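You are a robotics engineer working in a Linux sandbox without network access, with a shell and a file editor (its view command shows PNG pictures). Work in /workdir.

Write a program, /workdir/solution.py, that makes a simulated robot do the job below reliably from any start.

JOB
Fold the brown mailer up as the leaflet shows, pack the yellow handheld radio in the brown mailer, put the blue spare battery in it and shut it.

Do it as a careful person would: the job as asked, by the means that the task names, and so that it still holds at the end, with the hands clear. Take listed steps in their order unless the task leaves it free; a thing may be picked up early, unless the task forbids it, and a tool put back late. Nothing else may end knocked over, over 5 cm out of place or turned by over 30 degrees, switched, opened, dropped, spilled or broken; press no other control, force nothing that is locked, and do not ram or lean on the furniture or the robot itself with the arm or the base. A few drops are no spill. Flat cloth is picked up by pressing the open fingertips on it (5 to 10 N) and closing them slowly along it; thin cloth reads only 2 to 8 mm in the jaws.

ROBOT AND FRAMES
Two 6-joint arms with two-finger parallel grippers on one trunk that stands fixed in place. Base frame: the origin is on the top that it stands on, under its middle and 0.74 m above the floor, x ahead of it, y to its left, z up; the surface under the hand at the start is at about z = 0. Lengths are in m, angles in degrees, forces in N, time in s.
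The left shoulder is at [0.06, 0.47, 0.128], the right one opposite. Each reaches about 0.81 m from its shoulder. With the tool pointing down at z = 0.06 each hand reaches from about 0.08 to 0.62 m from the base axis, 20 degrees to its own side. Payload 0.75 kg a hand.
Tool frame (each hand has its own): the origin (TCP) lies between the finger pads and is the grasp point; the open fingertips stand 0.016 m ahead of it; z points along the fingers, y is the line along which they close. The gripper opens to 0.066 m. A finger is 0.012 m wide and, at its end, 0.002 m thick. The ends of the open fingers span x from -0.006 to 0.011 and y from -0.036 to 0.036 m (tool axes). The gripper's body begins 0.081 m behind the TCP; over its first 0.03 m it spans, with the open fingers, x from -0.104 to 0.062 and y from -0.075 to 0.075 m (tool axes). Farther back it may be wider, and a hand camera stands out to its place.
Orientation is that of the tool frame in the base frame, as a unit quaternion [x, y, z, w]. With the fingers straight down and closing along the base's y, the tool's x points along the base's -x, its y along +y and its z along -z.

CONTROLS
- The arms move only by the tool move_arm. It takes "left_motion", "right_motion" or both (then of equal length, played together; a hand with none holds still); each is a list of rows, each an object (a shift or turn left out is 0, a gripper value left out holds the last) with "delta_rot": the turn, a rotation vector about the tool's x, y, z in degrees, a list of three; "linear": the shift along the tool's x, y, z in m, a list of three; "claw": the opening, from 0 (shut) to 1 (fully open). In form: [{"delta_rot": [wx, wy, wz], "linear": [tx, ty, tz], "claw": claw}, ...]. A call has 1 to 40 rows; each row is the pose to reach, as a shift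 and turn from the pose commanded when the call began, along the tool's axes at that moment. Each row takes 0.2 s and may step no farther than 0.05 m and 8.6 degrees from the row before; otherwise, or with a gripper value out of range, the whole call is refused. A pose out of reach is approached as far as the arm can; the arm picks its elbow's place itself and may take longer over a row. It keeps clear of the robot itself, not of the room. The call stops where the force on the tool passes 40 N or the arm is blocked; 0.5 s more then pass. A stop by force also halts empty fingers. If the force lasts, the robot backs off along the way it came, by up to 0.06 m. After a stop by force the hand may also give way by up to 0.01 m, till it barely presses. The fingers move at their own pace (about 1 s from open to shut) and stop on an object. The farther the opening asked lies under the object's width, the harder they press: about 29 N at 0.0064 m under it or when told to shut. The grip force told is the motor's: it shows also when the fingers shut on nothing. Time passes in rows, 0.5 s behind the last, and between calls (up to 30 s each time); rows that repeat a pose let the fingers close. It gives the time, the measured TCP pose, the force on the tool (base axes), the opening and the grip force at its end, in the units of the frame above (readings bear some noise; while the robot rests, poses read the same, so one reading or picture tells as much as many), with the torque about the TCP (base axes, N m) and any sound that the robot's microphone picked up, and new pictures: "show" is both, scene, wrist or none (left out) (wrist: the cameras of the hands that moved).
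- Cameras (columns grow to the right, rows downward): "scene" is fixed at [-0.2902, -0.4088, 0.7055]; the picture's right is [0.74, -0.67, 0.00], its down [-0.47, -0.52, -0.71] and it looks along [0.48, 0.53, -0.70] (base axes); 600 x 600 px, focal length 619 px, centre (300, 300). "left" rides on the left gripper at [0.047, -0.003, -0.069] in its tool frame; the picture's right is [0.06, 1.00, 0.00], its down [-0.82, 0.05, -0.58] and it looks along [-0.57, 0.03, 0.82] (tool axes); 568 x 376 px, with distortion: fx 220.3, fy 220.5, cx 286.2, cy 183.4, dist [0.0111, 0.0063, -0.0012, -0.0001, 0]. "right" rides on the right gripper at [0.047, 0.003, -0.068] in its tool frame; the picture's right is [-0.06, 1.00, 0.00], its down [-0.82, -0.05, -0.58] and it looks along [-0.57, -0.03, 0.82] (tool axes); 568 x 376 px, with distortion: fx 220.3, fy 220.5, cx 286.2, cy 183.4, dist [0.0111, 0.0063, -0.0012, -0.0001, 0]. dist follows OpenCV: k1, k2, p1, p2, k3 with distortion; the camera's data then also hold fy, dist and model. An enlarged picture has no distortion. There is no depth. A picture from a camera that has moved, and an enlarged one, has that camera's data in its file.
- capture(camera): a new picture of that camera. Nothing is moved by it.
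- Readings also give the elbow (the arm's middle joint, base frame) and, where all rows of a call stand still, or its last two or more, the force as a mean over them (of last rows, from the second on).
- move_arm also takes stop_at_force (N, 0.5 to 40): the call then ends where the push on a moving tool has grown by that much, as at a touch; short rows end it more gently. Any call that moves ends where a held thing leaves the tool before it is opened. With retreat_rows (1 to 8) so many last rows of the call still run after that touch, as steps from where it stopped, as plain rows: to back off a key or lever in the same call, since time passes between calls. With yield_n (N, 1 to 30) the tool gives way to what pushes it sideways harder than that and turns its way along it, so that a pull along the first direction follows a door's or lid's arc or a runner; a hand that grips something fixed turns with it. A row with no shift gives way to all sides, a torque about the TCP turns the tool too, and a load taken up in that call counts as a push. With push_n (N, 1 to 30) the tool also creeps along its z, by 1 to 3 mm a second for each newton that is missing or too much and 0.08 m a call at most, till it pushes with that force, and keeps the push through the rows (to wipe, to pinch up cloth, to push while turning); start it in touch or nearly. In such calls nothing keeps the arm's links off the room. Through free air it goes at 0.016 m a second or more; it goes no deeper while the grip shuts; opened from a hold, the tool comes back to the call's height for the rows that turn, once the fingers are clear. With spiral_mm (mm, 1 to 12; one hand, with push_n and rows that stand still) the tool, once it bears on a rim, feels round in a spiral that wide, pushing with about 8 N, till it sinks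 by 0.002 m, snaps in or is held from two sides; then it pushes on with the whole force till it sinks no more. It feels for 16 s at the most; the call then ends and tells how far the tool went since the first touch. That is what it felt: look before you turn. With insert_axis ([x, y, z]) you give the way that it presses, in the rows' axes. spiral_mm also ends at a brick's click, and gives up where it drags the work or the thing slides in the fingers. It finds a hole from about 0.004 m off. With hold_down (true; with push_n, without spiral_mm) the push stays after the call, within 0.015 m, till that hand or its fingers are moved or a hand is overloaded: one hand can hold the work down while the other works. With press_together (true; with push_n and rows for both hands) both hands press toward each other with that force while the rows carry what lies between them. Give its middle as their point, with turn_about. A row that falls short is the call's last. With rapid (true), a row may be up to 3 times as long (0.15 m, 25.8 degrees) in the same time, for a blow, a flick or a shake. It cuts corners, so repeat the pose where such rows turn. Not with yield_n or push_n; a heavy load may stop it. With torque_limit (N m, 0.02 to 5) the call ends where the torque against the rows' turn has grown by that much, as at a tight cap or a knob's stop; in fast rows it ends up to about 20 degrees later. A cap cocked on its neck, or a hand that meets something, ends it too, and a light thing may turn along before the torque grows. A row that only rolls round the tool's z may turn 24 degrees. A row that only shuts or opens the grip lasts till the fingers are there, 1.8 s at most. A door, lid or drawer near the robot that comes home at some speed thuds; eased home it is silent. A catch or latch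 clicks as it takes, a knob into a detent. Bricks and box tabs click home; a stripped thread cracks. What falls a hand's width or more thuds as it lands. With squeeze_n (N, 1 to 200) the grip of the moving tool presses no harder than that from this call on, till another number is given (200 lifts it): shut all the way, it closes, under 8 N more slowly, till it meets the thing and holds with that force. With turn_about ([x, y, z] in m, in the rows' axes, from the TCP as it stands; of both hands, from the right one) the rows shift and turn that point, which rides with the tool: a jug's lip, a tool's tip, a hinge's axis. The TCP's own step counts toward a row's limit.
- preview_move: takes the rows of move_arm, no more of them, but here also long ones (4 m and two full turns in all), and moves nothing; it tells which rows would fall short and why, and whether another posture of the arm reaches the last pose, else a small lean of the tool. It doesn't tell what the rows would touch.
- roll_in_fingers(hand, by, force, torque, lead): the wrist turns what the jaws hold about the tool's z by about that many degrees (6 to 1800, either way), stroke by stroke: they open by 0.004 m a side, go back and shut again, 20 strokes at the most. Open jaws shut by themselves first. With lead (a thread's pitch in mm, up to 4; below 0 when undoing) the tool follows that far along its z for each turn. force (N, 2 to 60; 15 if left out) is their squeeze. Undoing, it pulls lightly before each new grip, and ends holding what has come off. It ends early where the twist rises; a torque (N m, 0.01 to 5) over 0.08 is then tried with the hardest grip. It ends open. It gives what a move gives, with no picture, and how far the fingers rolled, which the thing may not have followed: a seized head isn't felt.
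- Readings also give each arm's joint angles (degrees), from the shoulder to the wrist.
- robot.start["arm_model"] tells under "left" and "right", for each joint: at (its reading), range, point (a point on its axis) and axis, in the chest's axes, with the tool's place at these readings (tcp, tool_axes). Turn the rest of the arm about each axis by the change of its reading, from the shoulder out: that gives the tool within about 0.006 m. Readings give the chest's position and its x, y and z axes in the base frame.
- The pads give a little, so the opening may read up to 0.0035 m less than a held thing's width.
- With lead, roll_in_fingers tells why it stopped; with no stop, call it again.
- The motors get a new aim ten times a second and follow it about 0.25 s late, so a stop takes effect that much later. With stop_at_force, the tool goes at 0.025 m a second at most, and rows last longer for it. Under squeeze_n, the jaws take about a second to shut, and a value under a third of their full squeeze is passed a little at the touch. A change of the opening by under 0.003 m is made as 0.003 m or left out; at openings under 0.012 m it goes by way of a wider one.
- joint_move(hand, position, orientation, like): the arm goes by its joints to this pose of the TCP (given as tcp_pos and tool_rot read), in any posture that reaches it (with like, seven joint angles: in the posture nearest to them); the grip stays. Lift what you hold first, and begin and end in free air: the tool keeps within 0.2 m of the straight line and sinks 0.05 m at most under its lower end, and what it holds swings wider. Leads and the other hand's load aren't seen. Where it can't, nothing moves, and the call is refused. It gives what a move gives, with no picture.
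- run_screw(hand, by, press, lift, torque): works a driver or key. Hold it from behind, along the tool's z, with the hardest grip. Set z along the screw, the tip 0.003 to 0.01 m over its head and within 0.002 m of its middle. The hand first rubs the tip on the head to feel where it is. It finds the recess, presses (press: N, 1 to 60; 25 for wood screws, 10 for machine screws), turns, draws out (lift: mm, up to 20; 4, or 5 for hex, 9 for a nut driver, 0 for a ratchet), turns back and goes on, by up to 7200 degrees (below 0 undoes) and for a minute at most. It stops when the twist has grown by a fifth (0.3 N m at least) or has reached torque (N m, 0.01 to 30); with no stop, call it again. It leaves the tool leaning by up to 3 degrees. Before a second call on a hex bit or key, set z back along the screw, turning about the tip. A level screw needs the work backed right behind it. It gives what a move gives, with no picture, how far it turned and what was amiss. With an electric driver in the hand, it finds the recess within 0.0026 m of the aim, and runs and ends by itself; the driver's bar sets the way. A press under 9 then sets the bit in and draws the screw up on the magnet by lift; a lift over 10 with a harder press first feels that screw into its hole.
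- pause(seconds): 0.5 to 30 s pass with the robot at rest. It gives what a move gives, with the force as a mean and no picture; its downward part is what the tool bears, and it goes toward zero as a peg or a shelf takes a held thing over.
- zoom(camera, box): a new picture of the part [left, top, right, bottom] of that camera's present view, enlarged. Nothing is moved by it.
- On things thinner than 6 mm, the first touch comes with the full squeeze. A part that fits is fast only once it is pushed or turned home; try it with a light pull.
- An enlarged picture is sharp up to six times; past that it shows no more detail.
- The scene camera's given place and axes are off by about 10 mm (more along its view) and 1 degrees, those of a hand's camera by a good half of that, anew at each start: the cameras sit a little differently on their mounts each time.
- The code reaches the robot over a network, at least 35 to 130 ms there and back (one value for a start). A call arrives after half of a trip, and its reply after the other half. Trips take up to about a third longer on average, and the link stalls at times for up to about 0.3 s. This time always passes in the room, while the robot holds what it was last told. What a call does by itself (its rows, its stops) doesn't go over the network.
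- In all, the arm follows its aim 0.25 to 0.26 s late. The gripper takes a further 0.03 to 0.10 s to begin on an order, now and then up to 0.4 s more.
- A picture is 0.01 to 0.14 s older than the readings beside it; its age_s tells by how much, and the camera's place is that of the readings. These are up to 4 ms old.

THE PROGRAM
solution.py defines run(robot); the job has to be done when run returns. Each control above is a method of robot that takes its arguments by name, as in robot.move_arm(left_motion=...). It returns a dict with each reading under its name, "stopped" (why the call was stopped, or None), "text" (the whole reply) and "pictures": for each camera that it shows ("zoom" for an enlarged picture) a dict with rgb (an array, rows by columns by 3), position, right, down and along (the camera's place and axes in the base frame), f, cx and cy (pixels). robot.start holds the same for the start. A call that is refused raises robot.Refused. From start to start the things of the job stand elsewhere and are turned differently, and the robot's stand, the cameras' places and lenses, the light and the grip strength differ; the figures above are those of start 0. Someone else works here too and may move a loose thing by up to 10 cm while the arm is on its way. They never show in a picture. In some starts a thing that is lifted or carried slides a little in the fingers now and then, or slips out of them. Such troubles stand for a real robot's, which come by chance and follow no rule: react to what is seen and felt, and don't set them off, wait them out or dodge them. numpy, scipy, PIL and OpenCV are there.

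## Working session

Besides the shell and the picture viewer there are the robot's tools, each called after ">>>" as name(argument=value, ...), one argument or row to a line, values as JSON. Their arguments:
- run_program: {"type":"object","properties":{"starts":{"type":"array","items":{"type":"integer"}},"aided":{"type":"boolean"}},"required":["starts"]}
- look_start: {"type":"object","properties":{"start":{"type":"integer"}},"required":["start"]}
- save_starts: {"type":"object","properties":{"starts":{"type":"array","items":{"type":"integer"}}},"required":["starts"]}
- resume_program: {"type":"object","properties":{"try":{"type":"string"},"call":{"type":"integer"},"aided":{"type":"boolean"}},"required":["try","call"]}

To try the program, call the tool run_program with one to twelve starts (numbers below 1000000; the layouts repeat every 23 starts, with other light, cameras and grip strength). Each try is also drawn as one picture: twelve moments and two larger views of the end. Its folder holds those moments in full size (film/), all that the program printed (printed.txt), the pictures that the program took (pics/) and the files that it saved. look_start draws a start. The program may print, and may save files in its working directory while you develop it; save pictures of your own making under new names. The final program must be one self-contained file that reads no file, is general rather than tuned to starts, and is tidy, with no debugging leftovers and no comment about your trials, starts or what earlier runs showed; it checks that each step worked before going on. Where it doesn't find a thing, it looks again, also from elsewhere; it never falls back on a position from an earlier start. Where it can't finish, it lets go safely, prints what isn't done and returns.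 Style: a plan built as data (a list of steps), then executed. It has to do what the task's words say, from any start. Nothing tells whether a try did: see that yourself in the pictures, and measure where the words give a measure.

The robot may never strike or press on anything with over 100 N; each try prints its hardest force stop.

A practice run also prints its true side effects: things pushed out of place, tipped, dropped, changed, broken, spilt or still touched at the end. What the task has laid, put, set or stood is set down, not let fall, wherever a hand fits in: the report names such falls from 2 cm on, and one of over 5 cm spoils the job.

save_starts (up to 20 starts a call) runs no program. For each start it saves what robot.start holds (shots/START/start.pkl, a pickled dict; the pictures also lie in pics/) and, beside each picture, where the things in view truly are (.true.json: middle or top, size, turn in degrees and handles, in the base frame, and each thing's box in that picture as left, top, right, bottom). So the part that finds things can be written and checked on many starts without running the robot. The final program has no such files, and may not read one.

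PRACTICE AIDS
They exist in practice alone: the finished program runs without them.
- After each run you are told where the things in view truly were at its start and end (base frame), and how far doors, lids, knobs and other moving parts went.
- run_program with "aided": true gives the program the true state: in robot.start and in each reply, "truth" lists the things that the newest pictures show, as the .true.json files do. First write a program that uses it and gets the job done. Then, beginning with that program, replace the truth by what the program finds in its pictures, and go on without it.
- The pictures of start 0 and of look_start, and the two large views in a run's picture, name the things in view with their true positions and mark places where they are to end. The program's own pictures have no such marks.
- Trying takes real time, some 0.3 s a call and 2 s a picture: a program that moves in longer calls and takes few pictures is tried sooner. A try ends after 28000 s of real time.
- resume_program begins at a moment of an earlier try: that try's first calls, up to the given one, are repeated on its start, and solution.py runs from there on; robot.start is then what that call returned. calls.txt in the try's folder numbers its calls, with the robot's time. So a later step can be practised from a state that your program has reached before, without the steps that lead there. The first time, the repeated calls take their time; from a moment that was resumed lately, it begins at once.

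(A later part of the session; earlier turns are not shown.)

```bash
cd /workdir && ls && wc -l src/*.py && cat src/50_fold.py
```

```text
dev
log.txt
pics
runs
shots
solution.py
src
start0
tmp
  364 src/10_core.py
  129 src/20_mailer.py
  221 src/30_vision.py
   55 src/35_items.py
  213 src/40_cell.py
  420 src/50_fold.py
  127 src/60_shut.py
  121 src/70_pack.py
   67 src/80_plan.py
 1717 total


# ---------------------------------------------------------------- folding the box

class Hinge:
    """A crease along the table: a point of it, and the azimuth in which its panel lies when flat."""

    def __init__(self, u, v, azimuth):
        self.point, self.out = vec(u, v, CARD / 2), heading(azimuth)
        self.azimuth = azimuth

    def turned(self, angle, vector):
        return spin(angle * np.cross(self.out, EZ)) @ vector

    def at(self, angle, radius, off=0.0):
        """The point at this radius, and this far off the panel's middle on its outer side."""
        return self.point + self.turned(angle, radius * self.out - off * EZ)

    def push(self, angle, force):
        return self.turned(angle, force * EZ)


class Folder(Cell):
    """The moves that make a box of the blank. Card springs back, so each crease is bent past square and held a while."""

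    front_grip = (0, 0)

    def drag(self, goal):
        """Slide the flat blank to a place with a fingertip of each hand on it."""
        mailer, rig = self.mailer, self.rig
        spots = {"left": vec(165, 100, CARD + 0.5), "right": vec(85, -100, CARD + 0.5)}

        def finger(hand):
            return self.tip(spots[hand], 180 - mailer.place[2], 0, 10 - SIDE[hand] * 12, -SIDE[hand], force=-7 * EZ)

        self.approach({hand: finger(hand) for hand in HANDS})
        rig.move({hand: [finger(hand).back(0), finger(hand).but(force=-5 * EZ)] for hand in HANDS}, speed=50, rest=1)
        for hand, arm in self.arms.items():
            spots[hand][2] += arm.miss()[2]
        begin, paths = mailer.place.copy(), {hand: [finger(hand)] for hand in HANDS}
        for share in np.linspace(0, 1, 5)[1:]:
            mailer.place[:] = begin + share * (goal - begin)
            for hand, path in paths.items():
                way = finger(hand)
                step = way.p - path[-1].p
                path.append(way.but(force=way.force + 3 * step / (np.linalg.norm(step) + 2)))
        rig.move(paths, speed=70, rest=1)
        self.leave(HANDS)
        self.retire(*HANDS)

    def crack(self, hand, hinge, radius, preload, begin, end, camera=-1):
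        """Lift a panel that lies nearly flat by the grip of a finger pad on its edge, while the other hand holds the mailer.

        Returns the function that gives the finger's way point at a fold, and so far beyond the edge.
        """
        def edge(fold, beyond=0.0, force=(0, 0, 0)):
            return self.tip(hinge.at(fold, radius, 0.8) + (beyond + 1) * hinge.out, hinge.azimuth, 11, 0, camera, 1, 1, force)

        rig, other, out = self.rig, OTHER[hand], self.mailer.R @ hinge.out
        holder, begin = self.arms[other].goal, max(0, begin - 3)
        self.approach({hand: edge(begin, 7)})
        rig.settle([hand])
        down = (3 if begin * radius < 200 else 0) * EZ
        rig.move({hand: [edge(begin, 6, -down)] * 2 + [edge(begin, -1, -push * hinge.out - down) for push in (3, preload)],
                  other: [holder] * 3 + [holder.but(force=holder.force + out * preload / 4)]}, speed=35, rest=1)
        self.mailer.place[:2] += out[:2] * (out @ self.arms[hand].miss())
        rig.move({hand: [edge(fold, 0, hinge.turned(fold, 2 * EZ - preload * (1 - (fold / end) ** 2 / 3) * hinge.out))
                         for fold in np.linspace(begin, end, 6)]}, speed=70)
        return edge

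    # Front wall

    def pinch_front(self, hand, angle, force=(0, 0, -10)):
        """The fingers on both faces of the front wall, the wrist slanting to the hand's own side."""
        side, (v, slant) = SIDE[hand], self.front_grip
        spot = Hinge(-HALF_U, side * v, 180).at(angle, 24 + slant / 3)
        return self.tip(spot, 180, 90 - angle, -side * slant, -side, 0, 0, force)

    def lean_front(self, hand, angles, weight=10, **options):
        self.mailer["front"] = angles[-1]
        self.rig.move({hand: [self.pinch_front(hand, angle, -weight * EZ) for angle in angles]}, **options)

    def hold_front(self, hand, v=50, slant=20):
        """Pinch the front wall from above and hold it upright."""
        if self.arms[hand].held == "front":
            return
        if self.arms[OTHER[hand]].held == "front":
            self.retire(*HANDS)
        self.front_grip = v, slant
        self.take(hand, "front", lambda: self.pinch_front(hand, self.mailer["front"]))
        self.lean_front(hand, [90 if self.fast else 86], rest=1)

    def bring(self, hand, place, *grip):
        """Slide the mailer to a place by its front wall."""
        self.hold_front(hand, *grip)
        self.slide(hand, place)

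    def scoop_front(self):
        """Lift the front wall by its edge on the pad of the left hand's outer finger, and shut the fingers on it."""
        mailer, rig, hinge = self.mailer, self.rig, Hinge(-HALF_U, 25, 180)

        def pad(angle, depth, push=0.0, claw=1.0):
            spot = hinge.at(angle, WALL, 1.5) - depth * (sin(31) * hinge.out + cos(31) * EZ)
            return self.tip(spot, 180, 31, 0, -1, claw, 1, hinge.turned(angle, push * (EZ / 2 - hinge.out)))

        self.bear_down("right", self.tip((36, -5, CARD + 0.5), -35, 30, force=-14 * EZ))
        holder, flat = self.arms["right"].goal, mailer["front"] < 6
        if flat:
            edge = self.crack("left", hinge, WALL, 13, mailer["front"], 38)
            rig.move({"left": [edge(38), edge(30, 22)], "right": [holder]})
            mailer["front"] = 8
        begin, out = mailer["front"], mailer.R @ hinge.out
        depth = min(15, (WALL * sin(begin) - 2.5) / cos(31))
        first = pad(begin, depth)
        if not flat:
            self.approach({"left": first.but(16 * out)})
        path = [first.but(20 * out + 12 * EZ), first.but(13 * out), first, pad(begin, depth, 5)]
        path += [pad(angle, depth + more, push, claw) for angle, more, push, claw in (
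            (20, 0, 5, 1), (35, 0, 4, 1), (50, 2, 3, 0.85), (62, 7, 2, 0.65)) if angle > begin]
        path += [self.tip(hinge.at(angle, radius, 2.5), 180, tilt, 0, -1, claw, 1, hinge.push(angle, 1.5))
                 for angle, radius, tilt, claw in ((72, 36, 22, 0.45), (80, 24, 10, 0.3))]
        rig.move({"left": path}, speed=70)
        self.front_grip = 25, 0
        self.lean_front("left", [80], 0, rest=2)
        self.pinched("left", "front")
        self.release("right")

    def raise_front(self):
        """Stand the front wall up, bend it far over the floor, and hold it upright."""
        rig, hinge = self.rig, Hinge(-HALF_U, 25, 180)

        def high(angle, claw=0.0, weight=0.0):
            return self.tip(hinge.at(angle, 44), 180, 90 - angle, 0, -1, claw, 0, -weight * EZ)

        if self.mailer["front"] < 55:
            self.scoop_front()
        self.hold_front("left", 25, 0)
        rig.swing({"right": [self.aside("right")]})
        deep = self.arms["left"].goal.back(0)
        rig.move({"left": [deep, deep.but(claw=0.2), high(82, 0.2)] + [high(82)] * 3})
        rig.move({"left": [high(angle, 0, 5) for angle in (95, 110, 125, 141)]
                  + [self.tip(hinge.at(156, 44, 2.5), 180, -51, 0, -1, 0.22, 1, -9 * EZ)]}, speed=70, rest=1)
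        rig.call("pause", seconds=4)
        deep = self.pinch_front("left", 88).back(0)
        rig.move({"left": [high(angle, 0, 4) for angle in (135, 115, 95)] + [high(88), high(88, 0.2), deep.but(claw=0.2)]})
        self.lean_front("left", [88], 0, rest=2)
        self.pinched("left", "front")

    # Back wall, which is steered by the lid

    def hold_floor(self):
        """Bear down on the floor with the left hand, close to the back wall."""
        arm = self.arms["left"]
        if arm.held == "front":
            self.lean_front("left", [84])
        if arm.held != "floor":
            self.release("left")
            self.bear_down("left", self.tip((38, 40, CARD + 0.5), 180, 14, claw=0.1, force=-16 * EZ))

    def lift_lid(self, place):
        """Crease the lid so that it stands off the table and can be pinched."""
        hinge, mailer = Hinge(HALF_U + WALL, -25, 0), self.mailer

        def finger(angle, radius, claw, force=0.0):
            return self.tip(hinge.at(angle, radius, 1), 0, 11, -angle / 5, -1, claw, 1, hinge.turned(angle, (-force, 0, 1)))

        if not self.near(place, 8, 4):
            self.bring("left", place, 25, 0)
        self.hold_floor()
        self.rig.swing({"right": [finger(0, 160, 1).back(85)]}, rest=1)
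        self.look()
        begin = max(0, mailer.rise)
        self.crack("right", hinge, 162.5, 9, begin, 16 + begin / 2)
        mailer["lid"] = 80
        self.rig.move({"right": [finger(angle, 161, claw, force) for angle, claw, force in (
            (30, 1, 7), (45, 1, 6), (60, 0.8, 5), (73, 0.6, 5), (86, 0.5, 5))]}, rest=2)
        mailer["lid"] = 36
        self.rig.move({"right": [finger(70, 168, 0.6), finger(50, 185, 0.8), finger(40, 200, 1)]}, speed=150, rest=1)

    def lid_lifted(self):
        self.look()
        return self.mailer.rise > 22

    def pinch_lid(self, back, rise, force=(0, 0, 0)):
        """The right hand's fingers on both faces of the lid, reaching in over its corner."""
        spot = Hinge(HALF_U, -42, 0).at(back, WALL) + 62 * vec(cos(rise), 0, sin(rise))
        return self.tip(spot, 0, min(48, 90 - rise), -40, -1, 0, 0, force)

    def hold_lid(self):
        mailer, arm = self.mailer, self.arms["right"]
        if arm.held == "lid":
            return
        self.rig.swing({"right": [self.pinch_lid(mailer["back"], max(45, mailer.rise)).back(115).but(claw=1)]}, rest=1)
        self.look("tuck")
        way = self.pinch_lid(mailer["back"], mailer.rise)
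        mailer["lid"] = max(mailer.rise, 50) - mailer["back"]
        self.rig.move({"right": [way.back(100).but(claw=1), way.but(claw=0.7), self.pinch_lid(mailer["back"], mailer.rise)]},
                      speed=100, rest=2)
        self.pinched("right", "lid")

    def steer_back(self, steps, **options):
        """Move the back wall by the pinched lid through steps of wall angle, lid's rise, push on the wall, and weight."""
        hinge, mailer = Hinge(HALF_U, 0, 0), self.mailer
        forces = [hinge.push(back, push) - weight * hinge.turned(back, EX) for back, _, push, weight in steps]
        paths = {"right": [self.pinch_lid(back, rise, force) for (back, rise, _, _), force in zip(steps, forces)]}
        if self.arms["left"].held == "front":
            mailer["front"] = 87
            paths["left"] = [self.pinch_front("left", 87, (-force[0] / 2, 0, -10)) for force in forces]
        mailer["back"], mailer["lid"] = steps[-1][0], steps[-1][1] - steps[-1][0]
        self.rig.move(paths, speed=70, **options)

    def raise_back(self, place):
        mailer = self.mailer
        if not self.near(place, 12, 5):
            self.bring("left", place, 25, 0)
        if mailer["back"] < 25:
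            self.hold_floor()
            self.hold_lid()
            self.steer_back(((12, 52, 6, -2), (35, 56, 6, -2), (58, 60, 6, -1), (80, 62, 6, 0)), rest=1)
            self.steer_back(((62, 60, 2, 0), (48, 56, 0, 2)))
        self.hold_front("left")
        self.hold_lid()
        self.steer_back(((65, 60, 3, 2), (85, 60, 6, 2), (105, 58, 7, 2), (122, 52, 7, 2), (138, 44, 7, 2)), rest=1)
        self.rig.call("pause", seconds=5)
        self.steer_back(((120, 44, 4, 2), (100, 44, 2, 1), (76, 42, 0, 0)))
        self.release("right")
        mailer["back"], mailer["lid"] = 71, -47
        self.rig.swing({"right": [self.tip((130, -220, 170), 0, 10, -25)]}, rest=1)

    # Ears

    def fold_front_ear(self, hand, place):
        """Sweep the front ear on this hand's side in."""
        side, name, mailer = SIDE[hand], f"{hand} front ear", self.mailer
        hinge, yaw, lean = Hinge(-HALF_U, side * EAR_V, 180), 25 * (hand == "left"), 20

        def finger(angle, force=0.0, spare=0):
            inward = hinge.push(mailer["front"], 1)
            way, normal = side * cos(angle) * EY + sin(angle) * inward, side * sin(angle) * EY - cos(angle) * inward
            off = np.interp(angle, (0, 90, 160), (12, 6, 8))
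            spot = hinge.at(mailer["front"], 19) + 38 * way + (off + spare) * normal
            return self.tip(spot, side * (90 + yaw), lean * cos(yaw), -side * lean * sin(yaw), -side, force=-force * normal)

        self.bring(OTHER[hand], place)
        self.rig.swing({hand: [finger(0, spare=10).back(100)]}, rest=1)
        self.look(name)
        self.rig.move({hand: [finger(0, spare=10).back(55)]}, speed=200)
        mailer[name] = 150
        sweep = [finger(angle, 2) for angle in np.linspace(8, 156 if hand == "left" else 146, 8)]
        self.rig.move({hand: [finger(0, spare=10)] + sweep}, speed=70, rest=1)
        self.rig.call("pause", seconds=3)
        mailer[name] = 90
        self.rig.move({hand: [finger(angle) for angle in (135, 110, 75)] + [finger(75).back(80)]}, speed=120, rest=1)

    def pinch_ear(self, hand, back, angle, claw=0.0, force=(0, 0, 0), deep=False):
        """The fingers on both faces of the back ear on this hand's side, slanting away from the lid's wing."""
        side = SIDE[hand]
        hinge = Hinge(HALF_U, side * EAR_V, 0)
        up, way = hinge.turned(back, EX), side * cos(angle) * EY + sin(angle) * hinge.push(back, 1)
        radius, out, slant = (24, 30, 12) if deep else (34, 34, np.interp(angle, (10, 90), (36, 0)))
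        return self.grip(hinge.at(back, radius) + out * way, -cos(slant) * up - sin(slant) * way, way, claw, force)

    def fold_back_ear(self, hand, place):
        """Take the back ear between the fingers and turn it in."""
        mailer, rig, name = self.mailer, self.rig, f"{hand} back ear"
        self.bring(OTHER[hand], place)
        self.take(hand, name, lambda: self.pinch_ear(hand, mailer["back"], mailer[name]), 0.45)
        angles = np.linspace(max(0, mailer[name]), 90, 6)
        mailer[name] = 90
        rig.move({hand: [self.pinch_ear(hand, 74 + angle / 9, angle, 0.09) for angle in angles]})
        mailer[name] = 155
        rig.move({hand: [self.pinch_ear(hand, 85, angle) for angle in (90, 90, 110, 130, 145, 158)]}, rest=1)
        rig.call("pause", seconds=4)
        mailer[name] = 90
        rig.move({hand: [self.pinch_ear(hand, back, angle) for back, angle in ((85, 135), (82, 112), (76, 90))]})
        self.release(hand)

    # Side walls, each of outer wall, spine and inner wall

    def note_side(self, hand, folds):
        for name, angle in zip(("outer", "spine", "inner"), folds):
            self.mailer[f"{hand} {name}"] = angle

    def side_spot(self, side, folds, radius, off):
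        """A point by the inner side wall at these three folds, and the side's crease."""
        hinge, (outer, spine, inner) = Hinge(0, side * HALF_V, side * 90), np.cumsum(folds)
        along = WALL * hinge.turned(outer, hinge.out) + SPINE * hinge.turned(spine, hinge.out)
        return along + hinge.at(inner, radius, off), hinge

    def pinch_side(self, hand, height, claw=0.0, weight=0.0):
        side = SIDE[hand]
        return self.tip((0, side * (HALF_V - SPINE / 2), height), side * 90, 0, 0, -side, claw, 0, -weight * EZ)

    def hold_side(self, hand):
        """Pinch a finished side wall."""
        self.take(hand, f"{hand} outer", lambda: self.pinch_side(hand, 35), thickness=SPINE + CARD)
        self.rig.move({hand: [self.pinch_side(hand, 35, 0, 8)]}, rest=1)

    def lift_side(self, hand, place):
        """Crease the inner wall so that it stays off the table, get under its edge, and lift the whole side by it."""
        side, other, mailer, rig = SIDE[hand], OTHER[hand], self.mailer, self.rig

        def finger(outer, inner, force=0.0, beyond=0.0):
            spot, hinge = self.side_spot(side, (outer, (inner - outer) / 2, (inner - outer) / 2), INNER + beyond, 1.5)
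            way = self.tip(spot, side * 90, 20, 0, -side, 1, 1, hinge.turned((outer + inner) / 2, force * (EZ / 3 - hinge.out)))
            return way.back(-10).but(force=way.force)

        if self.fast:
            self.hold_side(other)
            self.slide(other, place)
            self.retire(hand)
            self.look()
        else:
            if not self.near(place, 8, 4):
                self.bring(hand, place)
            self.retire(*HANDS)
            self.look()
            self.bear_down(other, self.tip((0, -side * 42, CARD + 0.5), -side * 90, 5, 0, side, force=-13 * EZ))
        begin = max(0, sum(mailer[f"{hand} {name}"] for name in ("outer", "spine", "inner")))
        edge = self.crack(hand, Hinge(0, side * (HALF_V + WALL), side * 90), SPINE + INNER, 12, min(begin, 30), 50, -side)
        rig.move({hand: [edge(50), edge(42, 16), finger(0, 22, 0, 22), finger(0, 11, 0, 12), finger(0, 12, 3)]}, speed=80)
        self.note_side(hand, (70, 22, 8))
        rig.move({hand: [finger(*step) for step in ((8, 32, 4), (22, 48, 4), (38, 65, 4), (54, 82, 3), (70, 100, 3))]},
                 speed=110, rest=1)
        self.note_side(hand, (33, 14, 0))
        rig.move({hand: [finger(55, 78, 0, 12), finger(45, 62, 0, 30), finger(40, 52, 0, 48)]}, speed=150, rest=1)
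        if not self.fast:
            self.release(other)

    def roller(self, hand, folds, radius, tilt, gap, force, slant=0):
        """The inner finger pushing the inner side wall at these folds; the outer one, given a gap, backs the outer wall."""
        side, gape = SIDE[hand], max(0, 110 - tilt - sum(folds))
        spot, hinge = self.side_spot(side, folds, INNER - (INNER - radius) * cos(gape), 2.5 + (INNER - radius) * sin(gape))
        width = 0 if gap is None else (HALF_V + 1.5 + gap - side * spot[1]) / cos(tilt) - 1
        return self.tip(spot, side * 90, tilt, side * slant, -side, width / OPENING, -1, hinge.push(sum(folds), force))

    def stand_back(self, hand, back):
        """Hold the back wall at this angle by its folded ear, unless a finished side holds it."""
        if not self.fast:
            self.take(hand, f"{hand} back ear", lambda: self.pinch_ear(hand, self.mailer["back"], 90, deep=True), 0.45)
            self.mailer["back"] = min(back, 90)
            self.rig.move({hand: [self.pinch_ear(hand, back, 90, force=-3 * EZ, deep=True)]}, speed=50, rest=1)

    def roll(self, hand, *steps, rest=1):
        self.note_side(hand, steps[-1][0])
        self.rig.move({hand: [self.roller(hand, *step) for step in steps]}, speed=70, rest=rest)

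    def start_roll(self, hand):
        """Push the lifted side up and over by its inner wall, and crease the spine."""
        steps = (((30, 2, 10), 36, 22, None, 1.5), ((45, 4, 13), 34, 25, None, 1.5), ((62, 7, 18), 27, 28, None, 1.5),
                 ((78, 10, 23), 19, 30, None, 2), ((91, 12, 28), 13, 30, None, 2))
        first, out = self.roller(hand, *steps[0]).back(0), self.mailer.R @ (SIDE[hand] * EY)
        self.rig.move({hand: [first.but(35 * out + 30 * EZ), first.but(22 * out)]}, speed=150)
        self.roll(hand, *steps)
        self.stand_back(OTHER[hand], 91)
        self.roll(hand, ((91, 25, 34), 13, 30, 9, 7))
        self.look()
        self.roll(hand, ((91, 45, 36), 13, 30, 6, 8), ((91, 65, 36), 13, 28, 4, 8))
        self.roll(hand, ((91, 88, 34), 14, 24, 3, 9), rest=12)

    def restart_roll(self, hand):
        """Stand up a side that has sprung open again, and crease its spine more."""
        side, mailer = SIDE[hand], self.mailer
        hinge = Hinge(0, side * HALF_V, side * 90)
        path = [self.tip(hinge.at(outer, 48, 3), side * 90, 52, side * 24, -side, 1, 1)
                for outer in np.linspace(mailer[f"{hand} outer"] - 12, 92, 4)]
        self.approach({hand: path[0]})
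        mailer[f"{hand} outer"] = 90
        self.rig.move({hand: path}, speed=70)
        self.stand_back(OTHER[hand], 91)
        self.look()
        self.roll(hand, ((91, 40, 20), 12, 32, 0, 0, 22), ((91, 50, 40), 0, 32, 0, 6, 10))
        self.roll(hand, ((91, 88, 20), 0, 28, 0, 24), rest=15)

    def roll_side(self, hand):
        """Roll the inner wall over the ears and stroke it down so that its tabs find their slots."""
        rig, mailer, other = self.rig, self.mailer, OTHER[hand]
        if self.fast:
            self.hold_side(other)
        self.stand_back(other, 80)
        (self.restart_roll if mailer[f"{hand} spine"] + mailer[f"{hand} inner"] > 70 else self.start_roll)(hand)
        self.roll(hand, ((91, 92, 44), 28, 20, 3, 5), ((90, 88, 52), 44, 14, 3, 4), ((90, 90, 61), 57, 6, 2, 2),
                  ((90, 90, 70), 59, 0, 2, 2))
        rig.move({hand: [self.pinch_side(hand, 18)]}, speed=30, rest=5)
        if self.arms[hand].width > SPINE + CARD + 3:
            raise Failed(f"the {hand} inner wall is not down")
        self.note_side(hand, (90, 85, 95))
        clicks = rig.clicks
        for squeeze in (7, 7, 11):
            rig.move({hand: [self.pinch_side(hand, 18, 0.22)] * 2 + [self.pinch_side(hand, 18)] * 5
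                      + [self.pinch_side(hand, z, 0, weight * squeeze) for z, weight in ((14, 1.1), (6, 2))]},
                     speed=30, rest=3, squeeze_n=squeeze)
            rig.move({hand: [self.pinch_side(hand, 6), self.pinch_side(hand, 6, 0.3)]}, squeeze_n=200)
            if rig.clicks > clicks:
                break
        rig.move({hand: [self.pinch_side(hand, z, 0.5) for z in (6, 95)]}, speed=150)
        self.retire(other, hand)

    def lock_side(self, hand):
        """Press on top of the doubled wall so that its two tabs go fully home."""
        side, rig = SIDE[hand], self.rig
        top = lambda z, weight=0: self.tip((0, side * (HALF_V - 5), z), 180, 0, 0, -side, 0.8, 0, -weight * EZ)
        rig.swing({hand: [top(110), top(78)]})
        rig.settle([hand])
        rig.move({hand: [top(69), top(69, 22)]}, speed=40, rest=4)
        rig.move({hand: [top(69), top(95)]}, speed=150)
        self.retire(hand)

    def rolled(self, hand):
        return self.folded({f"{hand} outer": 80, f"{hand} spine": 0, f"{hand} inner": 0})

    def locked(self, hand):
        """Whether this side stands by itself; it then holds the walls and its ears square."""
        if not self.rolled(hand):
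            return False
        for name in [f"{hand} {name}" for name in ("outer", "spine", "inner", "front ear", "back ear")] + ["front", "back"]:
            self.mailer["lid"] += (self.mailer[name] - 90) * (name == "back")
            self.mailer[name] = 90
            self.fast.add(name)
        return True
```

```bash
cd /workdir && cat src/10_core.py src/20_mailer.py
```

```text
"""Fold a cardboard mailer, pack a radio and its spare battery in it, and shut it. Lengths are in mm, angles in degrees."""

import re
from collections import namedtuple

import cv2
import numpy as np
from scipy.ndimage import map_coordinates
from scipy.optimize import minimize
from scipy.spatial.transform import Rotation

HANDS = ("left", "right")
SIDE = {"left": 1, "right": -1}
OTHER = {"left": "right", "right": "left"}
OPENING = 66.0
TIP = 16.0
EX, EY, EZ = np.eye(3)


class Failed(Exception):
    """A step did not have its effect."""


# ---------------------------------------------------------------- geometry

def vec(*values):
    return np.array(values, float)


def unit(v):
    v = np.asarray(v, float)
    return v / np.linalg.norm(v)


def sin(degrees):
    return np.sin(np.radians(degrees))


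def cos(degrees):
    return np.cos(np.radians(degrees))


def spin(rotvec):
    """Rotation matrix of a rotation vector in degrees."""
    return cv2.Rodrigues(np.radians(np.asarray(rotvec, float)))[0]


def turn_of(matrix):
    """Rotation vector of a rotation matrix, in degrees."""
    return Rotation.from_matrix(matrix).as_rotvec(degrees=True)


def heading(azimuth):
    return vec(cos(azimuth), sin(azimuth), 0)


def axes(along, closing):
    """Tool axes with the fingers along one direction and closing along the other."""
    z = unit(along)
    y = unit(closing - z * (z @ closing))
    return np.c_[np.cross(y, z), y, z]


# ---------------------------------------------------------------- arms

class Arm:
    """Kinematics of one arm, its calibration and a model of its soft joints."""

    JOINTS = [0, 1, 3, 4, 5, 6]
    FRICTION = vec(0.26, 0.17, 0.24, 0.14, 0.2, 0.27)    # degrees of dead band, each way
    BINDING = vec(0.0, 0.075, 0.075, 0.0, 0.0, 0.0)      # more of it per N m that the joint bears
    SOFTNESS = vec(0.85, 0.275, 0.27, 1.0, 0.34, 5.6)    # degrees per N m
    SAG = vec(0.0, 0.145, 0.16, 1.0, 0.3, 1.0)           # degrees per N m of own weight
    MASSES = (0.8, 0.32, 0.41, 0.12, 0.7)

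    def __init__(self, name, start):
        model = start["arm_model"][name]
        chest = np.array(start["chest position"])
        pick = lambda key: np.array(model[key], float)[self.JOINTS]
        self.name = name
        self.home, self.limits = pick("at"), pick("range")
        self.points = 1e3 * (pick("point") + chest)
        self.hinges = np.array([unit(a) for a in pick("axis")])
        self.tcp = 1e3 * (np.array(model["tcp"]) + chest)
        self.frame = Rotation.from_matrix(np.array(model["tool_axes"]).T).as_matrix()
        self.zero = np.zeros(6)         # true joint angles minus read ones
        self.mount = np.zeros(6)        # shift and turn of the camera on its mount
        self.lean = np.zeros(6)         # side of the dead band that each joint was last sent to
        self.slack = self.FRICTION      # half the width of that band
        self.trim = np.zeros(6)         # correction learnt while settling
        self.adrift = False             # whether the robot's command may differ from the aim
        self.held = None                # what the hand holds or bears on
        self.least = -1.0               # the opening under which it has lost that
        self.q = self.home.copy()
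        self.read(start)
        self.aim = self.q - self.sag(self.q)
        self.goal = Way(*self.pose(), claw=self.width / OPENING)
        self.goal_q = self.q.copy()

    def chain(self, q):
        """TCP, tool axes, joint points and joint axes at these joint angles."""
        turn, shift, points, hinges = np.eye(3), np.zeros(3), [], []
        for point, hinge, angle in zip(self.points, self.hinges, q - self.home):
            points.append(turn @ point + shift)
            hinges.append(turn @ hinge)
            step = spin(hinge * angle)
            shift = shift + turn @ (point - step @ point)
            turn = turn @ step
        return turn @ self.tcp + shift, turn @ self.frame, np.array(points), np.array(hinges)

    def solve(self, p, R, q):
        """Joint angles for a pose, searched from q, and how far they miss it."""
        q = q.copy()
        for _ in range(40):
            p0, R0, points, hinges = self.chain(q)
            error = np.r_[p - p0, 3 * turn_of(R @ R0.T)]
            if np.abs(error).max() < 0.01:
                break
            J = np.vstack([np.radians(np.cross(hinges, p0 - points)).T, 3 * hinges.T])
            step = np.linalg.solve(J.T @ J + 1e-3 * np.eye(6), J.T @ error)
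            q = np.clip(q + step * min(1, 20 / np.abs(step).max()), *self.limits.T)
        return q, np.linalg.norm(error)

    def weight(self, q):
        """The torques of the arm's own weight."""
        p, R, points, hinges = self.chain(q)
        centres = [0.3 * points[1] + 0.7 * points[2], *(points[2:5] + points[3:6]) / 2, p - R @ vec(10, 0, 115)]
        torque = np.zeros(6)
        for joint, (mass, centre) in enumerate(zip(self.MASSES, centres), 2):
            torque[:joint] -= 9.81e-3 * mass * np.cross(hinges[:joint], centre - points[:joint])[:, 2]
        return torque

    def sag(self, q):
        return self.SAG * self.weight(q)

    def effort(self, q, force, at):
        """The torques that press with this force at a point of the tool."""
        p, R, points, hinges = self.chain(q)
        return 1e-3 * (np.cross(hinges, p + R @ at - points) @ force)

    def read(self, reply):
        get = lambda key: np.array(reply[f"{self.name}_{key}"], float)
        p, R = 1e3 * get("tcp_pos"), Rotation.from_quat(get("tool_rot")).as_matrix()
        self.q = self.solve(p, R, get("joint angles")[self.JOINTS])[0]
        self.width = 1e3 * float(get("gripper_width"))

    def halt(self):
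        """Make the present pose the way point."""
        self.goal_q, self.trim = self.q.copy(), np.zeros(6)
        self.goal = Way(*self.pose(), claw=0.0 if self.held else min(1.0, self.width / OPENING))

    def hold(self, thing=None, least=-1.0):
        self.held, self.least = thing, least

    def pose(self):
        return self.chain(self.q + self.zero)[:2]

    def point(self, at):
        p, R = self.pose()
        return p + R @ at

    def miss(self):
        """How far the working point of the tool is from where the present way point wants it."""
        return self.point(self.goal.at) - self.goal.p - self.goal.R @ self.goal.at

    def anchor(self):
        """Let the present way point follow a new calibration."""
        self.goal.p, self.goal.R = self.chain(self.goal_q + self.zero)[:2]

    def posture(self, way, near=None):
        """Joint readings at a way point: with the elbow up and the wrist bent down, or near the given ones."""
        if near is None:
            wrist, side = way.p - 220 * way.R[:, 2] - self.points[0], SIDE[self.name]
            waist = -side * np.degrees(np.arctan2(wrist[1], wrist[0]))
            yaw = side * (np.degrees(np.arctan2(way.R[1, 1], way.R[0, 1])) - 90)
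            near = vec(waist, 10, 100, 0, 70, (waist + yaw + 180) % 360 - 180)
        q, miss = self.solve(way.p, way.R, near + self.zero)
        if miss > 2:
            raise Failed(f"the {self.name} hand cannot reach {way.p.round()}")
        return q - self.zero

    def aim_for(self, way, q):
        """Joint aims that bring the joints to q and the tool to press as the way point says."""
        self.lean = np.clip(self.lean + (q - self.goal_q) / 0.15, -1, 1)
        self.goal, self.goal_q = way, q
        weight, effort = self.weight(q), self.effort(q, way.force, way.at)
        self.slack = self.FRICTION + self.BINDING * np.abs(effort - weight)
        return q - self.SAG * weight + self.SOFTNESS * effort + self.slack * self.lean + self.trim


class Way:
    """A way point: true TCP, tool axes, opening, and the force to exert at a point of the tool."""

    def __init__(self, p, R, claw=None, force=(0, 0, 0), at=(0, 0, TIP)):
        self.p, self.R, self.claw = np.array(p, float), R, claw
        self.force, self.at = np.array(force, float), np.array(at, float)

    def but(self, shift=(0, 0, 0), claw=None, force=None):
        return Way(self.p + shift, self.R, self.claw if claw is None else claw,
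                   self.force if force is None else force, self.at)

    def back(self, distance):
        """The same, drawn back along the fingers and pressing on nothing."""
        return self.but(-distance * self.R[:, 2], force=(0, 0, 0))

    def towards(self, other, share):
        mix = lambda a, b: a + (b - a) * share
        R = self.R @ spin(share * turn_of(self.R.T @ other.R))
        at = mix(self.at, other.at)
        p = mix(self.p + self.R @ self.at, other.p + other.R @ other.at) - R @ at
        return Way(p, R, mix(self.claw, other.claw), mix(self.force, other.force), at)

    def rows_to(self, other, step):
        turn = np.linalg.norm(turn_of(self.R.T @ other.R))
        return max(np.linalg.norm(other.p - self.p) / step, turn / min(7, 0.6 * step),
                   abs(other.claw - self.claw) / 0.16, np.linalg.norm(other.force - self.force) / (1 + step), 1)


class Rig:
    """The robot, moved in true coordinates (mm)."""

    def __init__(self, robot):
        self.robot = robot
        self.arms = {hand: Arm(hand, robot.start) for hand in HANDS}
        self.clicks = 0

    def call(self, control, **arguments):
        try:
            reply = getattr(self.robot, control)(**arguments)
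        except self.robot.Refused as refusal:
            raise Failed(f"{control} was refused: {refusal}")
        self.clicks += sum(line.count("click") for line in reply["text"].splitlines() if line.startswith("heard"))
        if "left_tcp_pos" in reply:
            for arm in self.arms.values():
                arm.read(reply)
        return reply

    def command(self, hand, aim):
        """Go by the joints; this also tells exactly what the arm is commanded to."""
        arm = self.arms[hand]
        arm.aim, (p, R) = aim, arm.chain(aim)[:2]
        self.call("joint_move", hand=hand, position=(p / 1e3).tolist(), like=np.insert(aim, 2, 0).tolist(),
                  orientation=Rotation.from_matrix(R).as_quat().tolist())

    def halt(self):
        """Let both arms rest where they are, whatever they were last told."""
        for hand, arm in self.arms.items():
            arm.halt()
            self.resume(hand, arm.q - arm.sag(arm.q), arm.aim)

    def resume(self, hand, aim, known):
        """Take up an aim close by; where the joints find no way to it, the known command stays."""
        try:
            self.command(hand, aim)
        except Failed:
            self.arms[hand].aim, self.arms[hand].adrift = known, True

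    def jump(self, hand, way):
        arm = self.arms[hand]
        arm.trim = np.zeros(6)
        self.command(hand, arm.aim_for(way.but(claw=arm.goal.claw), arm.posture(way)))

    def move(self, paths, speed=100, rest=0, **options):
        """Follow lists of way points, one list for each hand that moves, side by side. Speed is in mm/s."""
        aims = {hand: [] for hand in paths}
        for hand in paths:
            self.arms[hand].anchor()
        for index in range(max(map(len, paths.values()))):
            legs = {}
            for hand, path in paths.items():
                begin, end = self.arms[hand].goal, path[min(index, len(path) - 1)]
                legs[hand] = begin, end.but(claw=begin.claw if end.claw is None else None)
            count = int(np.ceil(max(a.rows_to(b, 0.2 * speed) for a, b in legs.values()) - 1e-6))
            for hand, (begin, end) in legs.items():
                arm = self.arms[hand]
                for row in range(1, count + 1):
                    way = begin.towards(end, row / count)
                    aims[hand].append((arm.aim_for(way, arm.posture(way, arm.goal_q)), way.claw))
        self.play({hand: rows + rows[-1:] * rest for hand, rows in aims.items()}, **options)

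    def swing(self, paths, rest=0):
        """Go briskly through way points in free air, joint by joint."""
        aims = {}
        for hand, path in paths.items():
            arm, aims[hand] = self.arms[hand], []
            arm.trim = np.zeros(6)
            for way in path:
                way = way.but(claw=arm.goal.claw if way.claw is None else None)
                begin, end = arm.goal_q, arm.posture(way)
                poses = [arm.chain(q)[:2] for q in np.linspace(begin, end, 9)]
                count = max(np.abs(end - begin).max() / 14, *(
                    8 * max(np.linalg.norm(p1 - p0) / 55, np.linalg.norm(turn_of(R0.T @ R1)) / 16)
                    for (p0, R0), (p1, R1) in zip(poses, poses[1:])))
                for q in np.linspace(begin, end, int(count) + 2)[1:]:
                    aims[hand].append((arm.aim_for(way, q), way.claw))
        count = max(map(len, aims.values())) + rest
        self.play({hand: rows + rows[-1:] * (count - len(rows)) for hand, rows in aims.items()}, rapid=True)
        for hand in paths:
            arm = self.arms[hand]
            if arm.adrift:
                arm.adrift = False
                self.resume(hand, arm.aim, arm.aim)

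    def paced(self, aims, scale):
        """The same rows, with more put in where a step would be too long."""
        last, rows = {hand: self.arms[hand].aim for hand in aims}, {hand: [] for hand in aims}
        for step in zip(*aims.values()):
            size = 0
            for hand, (aim, _) in zip(aims, step):
                (p0, R0), (p1, R1) = (self.arms[hand].chain(q)[:2] for q in (last[hand], aim))
                size = max(size, np.linalg.norm(p1 - p0) / 46, np.linalg.norm(turn_of(R0.T @ R1)) / 8)
            for hand, (aim, claw) in zip(aims, step):
                rows[hand] += [(q, claw) for q in np.linspace(last[hand], aim, int(size / scale) + 2)[1:]]
                last[hand] = aim
        return rows

    def play(self, aims, **options):
        """Send rows of joint aims. Card that only passes between the fingers may leave them; what is held may not."""
        aims = self.paced(aims, 3 if options.get("rapid") else 1)
        while any(aims.values()):
            motions = {}
            for hand, rows in aims.items():
                arm = self.arms[hand]
                p0, R0 = arm.chain(arm.aim)[:2]
                motions[hand + "_motion"] = motion = []
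                for arm.aim, claw in rows[:40]:
                    p, R = arm.chain(arm.aim)[:2]
                    motion.append({"linear": (R0.T @ (p - p0) / 1e3).tolist(),
                                   "delta_rot": turn_of(R0.T @ R).tolist(), "claw": float(np.clip(claw, 0, 1))})
            reply, done = self.call("move_arm", **motions, **options), 40
            stopped = reply["stopped"]
            for hand in aims if stopped else ():
                self.arms[hand].aim = self.arms[hand].q.copy()
            for hand, arm in self.arms.items():
                if arm.width < arm.least:
                    lost = arm.held
                    arm.hold()
                    raise Failed(f"the {lost} slipped out of the {hand} hand")
            if stopped and "left the tool" not in stopped:
                raise Failed(f"a move was stopped: {stopped}")
            if stopped:
                row = re.search(r"row (\d+)", stopped)
                done = int(row.group(1)) if row else 1
            for hand, rows in aims.items():
                self.arms[hand].adrift |= "push_n" in options or f"{hand} hand out of reach" in reply["text"]
                if stopped:
                    self.resume(hand, rows[:done][-1][0], self.arms[hand].aim)
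            aims = {hand: rows[done:] for hand, rows in aims.items()}

    def settle(self, hands, within=1.2, tries=2):
        """Trim the aims of hands in free air until they stand at their way points."""
        for _ in range(tries):
            aims = {}
            for hand in hands:
                arm = self.arms[hand]
                if np.linalg.norm(arm.miss()) < within:
                    continue
                error = arm.goal_q - arm.q
                lean = np.clip(arm.lean + error / 0.15, -1, 1)
                step = 0.8 * error + arm.slack * (lean - arm.lean)
                arm.lean, arm.trim = lean, arm.trim + 0.8 * error
                aims[hand] = [(arm.aim + step, arm.goal.claw)] * 2
            if aims:
                self.play(aims)


# ---------------------------------------------------------------- the mailer
# Its own frame: u from the front wall to the lid, v to the left, z up from the table (mm).

CARD = 3.0
HALF_U, HALF_V, WALL = 54.0, 90.9, 65.0
EAR_V, WING_V, LID, SPINE, INNER = 87.4, 79.6, 104.5, 6.6, 62.4
SLOTS = [[(a, s * 81.7), (b, s * 81.7), (b, s * 86.2), (a, s * 86.2)]
         for s in (1, -1) for a, b in ((16.8, 39.6), (-39.6, -16.8))]


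def die_cut():
    """Each panel of the flat blank: parent, a point of its crease, the way it lies from there, outline."""
    across = lambda half: half + [(u, -v) for u, v in half[::-1]]
    along = lambda half: half + [(-u, v) for u, v in half[::-1]]
    panels = {
        "floor": (None, None, None, across([(-54, 90.9), (54, 90.9)])),
        "front": ("floor", (-54, 0), (-1, 0), across([(-54, 87.4), (-118.8, 87.4), (-118.8, 11), (-113.3, 9.6),
                                                      (-109.3, 5.6), (-107.8, 0.1)])),
        "back": ("floor", (54, 0), (1, 0), across([(54, 87.4), (119, 87.4)])),
        "lid": ("back", (119, 0), (1, 0), across([(119, 79.6), (223.5, 79.6)])),
        "tuck": ("lid", (223.5, 0), (1, 0), across([(223.5, 75.4), (261.5, 75.4), (269.2, 73.9), (275.6, 69.5),
                                                    (280, 63.1), (281.5, 55.4)])),
    }
    ear = [(57, 87.4), (57, 133), (60.9, 137), (100.9, 137), (114.9, 112.3), (116.7, 87.4)]
    for hand, s in SIDE.items():
        for name, parent, v, outline in (
                ("front ear", "front", 87.4, [(-u, v) for u, v in ear]),
                ("back ear", "back", 87.4, ear),
                ("wing", "lid", 79.6, [(121.8, 79.6), (123, 89.4), (126.2, 98), (133.1, 108.4), (141.3, 116.8),
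                                       (152.7, 126.3), (165.4, 135.4), (196.9, 135.4), (216.8, 79.6)]),
                ("outer", "floor", 90.9, along([(54, 90.9), (55.2, 96.7), (55.2, 155.9)])),
                ("spine", f"{hand} outer", 155.9, along([(51.2, 155.9), (51, 162.5)])),
                ("inner", f"{hand} spine", 162.5, along([(51, 162.5), (48.4, 224.9), (38.6, 224.9), (36.8, 228),
                                                         (19.5, 228), (18, 224.9)]))):
            panels[f"{hand} {name}"] = (parent, (0, s * v), (0, s), [(u, s * v) for u, v in outline])
    return panels


PANELS = die_cut()
NAMES = list(PANELS)


def inside(points, outline):
    """Which of these plane points lie within a polygon."""
    a = np.asarray(outline, float)
    b = np.roll(a, -1, 0)
    x, y = points[:, :1], points[:, 1:2]
    crossing = a[:, 0] + (y - a[:, 1]) * (b[:, 0] - a[:, 0]) / (b[:, 1] - a[:, 1] + 1e-12)
    return (((a[:, 1] > y) != (b[:, 1] > y)) & (x < crossing)).sum(1) % 2 == 1


def edge_samples(step=3.5):
    """Points along the panels' edges, with their outward directions and their panels."""
    points, normals, owners = [], [], []
    for index, outline, sense in [(i, p[3], 1) for i, p in enumerate(PANELS.values())] + [(0, s, -1) for s in SLOTS]:
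        corners = np.array(outline, float)
        sense *= np.sign(cv2.contourArea(corners.astype(np.float32), True))
        for a, b in zip(corners, np.roll(corners, -1, 0)):
            length = np.linalg.norm(b - a)
            count = int(length / step) if length > 5 else 0
            for k in range(count):
                points.append(a + (b - a) * (k + 0.5) / count)
                normals.append(sense * vec(b[1] - a[1], a[0] - b[0]) / length)
                owners.append(index)
    flat = lambda rows, z: np.c_[rows, np.full(len(rows), z)]
    return flat(points, CARD / 2), flat(normals, 0), np.array(owners)


EDGE_POINTS, EDGE_NORMALS, EDGE_OWNERS = edge_samples()
CORNERS = np.array([(u, v, CARD / 2) for panel in PANELS.values() for u, v in panel[3]])
CORNER_OWNERS = np.array([index for index, panel in enumerate(PANELS.values()) for _ in panel[3]])


class Mailer:
    """Where the mailer lies (x, y, turn) and how far each crease is folded."""

    def __init__(self):
        self.place = np.zeros(3)
        self.folds = np.zeros(len(NAMES))

    def __getitem__(self, name):
        return self.folds[NAMES.index(name)]

    def __setitem__(self, name, angle):
        self.folds[NAMES.index(name)] = angle

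    @property
    def rise(self):
        """The lid's angle to the table behind the box."""
        return self["back"] + self["lid"]

    @property
    def R(self):
        return spin(self.place[2] * EZ)

    def at(self, u, v, z):
        return vec(*self.place[:2], 0) + self.R @ vec(u, v, z)

    def local(self, point):
        return self.R.T @ (point - self.at(0, 0, 0))

    def frames(self):
        """For each panel the turn and the shift that take it from the flat blank to where it is."""
        turns, shifts = [self.R], [self.at(0, 0, 0)]
        for (parent, point, way, _), angle in zip(list(PANELS.values())[1:], self.folds[1:]):
            fold, pivot = spin(angle * vec(way[1], -way[0], 0)), vec(*point, CARD / 2)
            index = NAMES.index(parent)
            shifts.append(shifts[index] + turns[index] @ (pivot - fold @ pivot))
            turns.append(turns[index] @ fold)
        return np.array(turns), np.array(shifts)

    def corners(self):
        turns, shifts = self.frames()
        return np.einsum("nij,nj->ni", turns[CORNER_OWNERS], CORNERS) + shifts[CORNER_OWNERS]

    def range_along(self, eye, rays):
        """At which multiple of each ray from the eye the card is first met."""
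        nearest = np.full(len(rays), np.inf)
        for name, turn, shift in zip(NAMES, *self.frames()):
            origin, way = turn.T @ (eye - shift), rays @ turn
            share = (np.copysign(CARD / 2, origin[2] - CARD / 2) + CARD / 2 - origin[2]) / (way[:, 2] + 1e-12)
            spots = origin[:2] + share[:, None] * way[:, :2]
            hit = (share > 0) & inside(spots, PANELS[name][3])
            for slot in SLOTS if name == "floor" else ():
                hit &= ~inside(spots, slot)
            nearest = np.where(hit, np.minimum(nearest, share), nearest)
        return nearest
```

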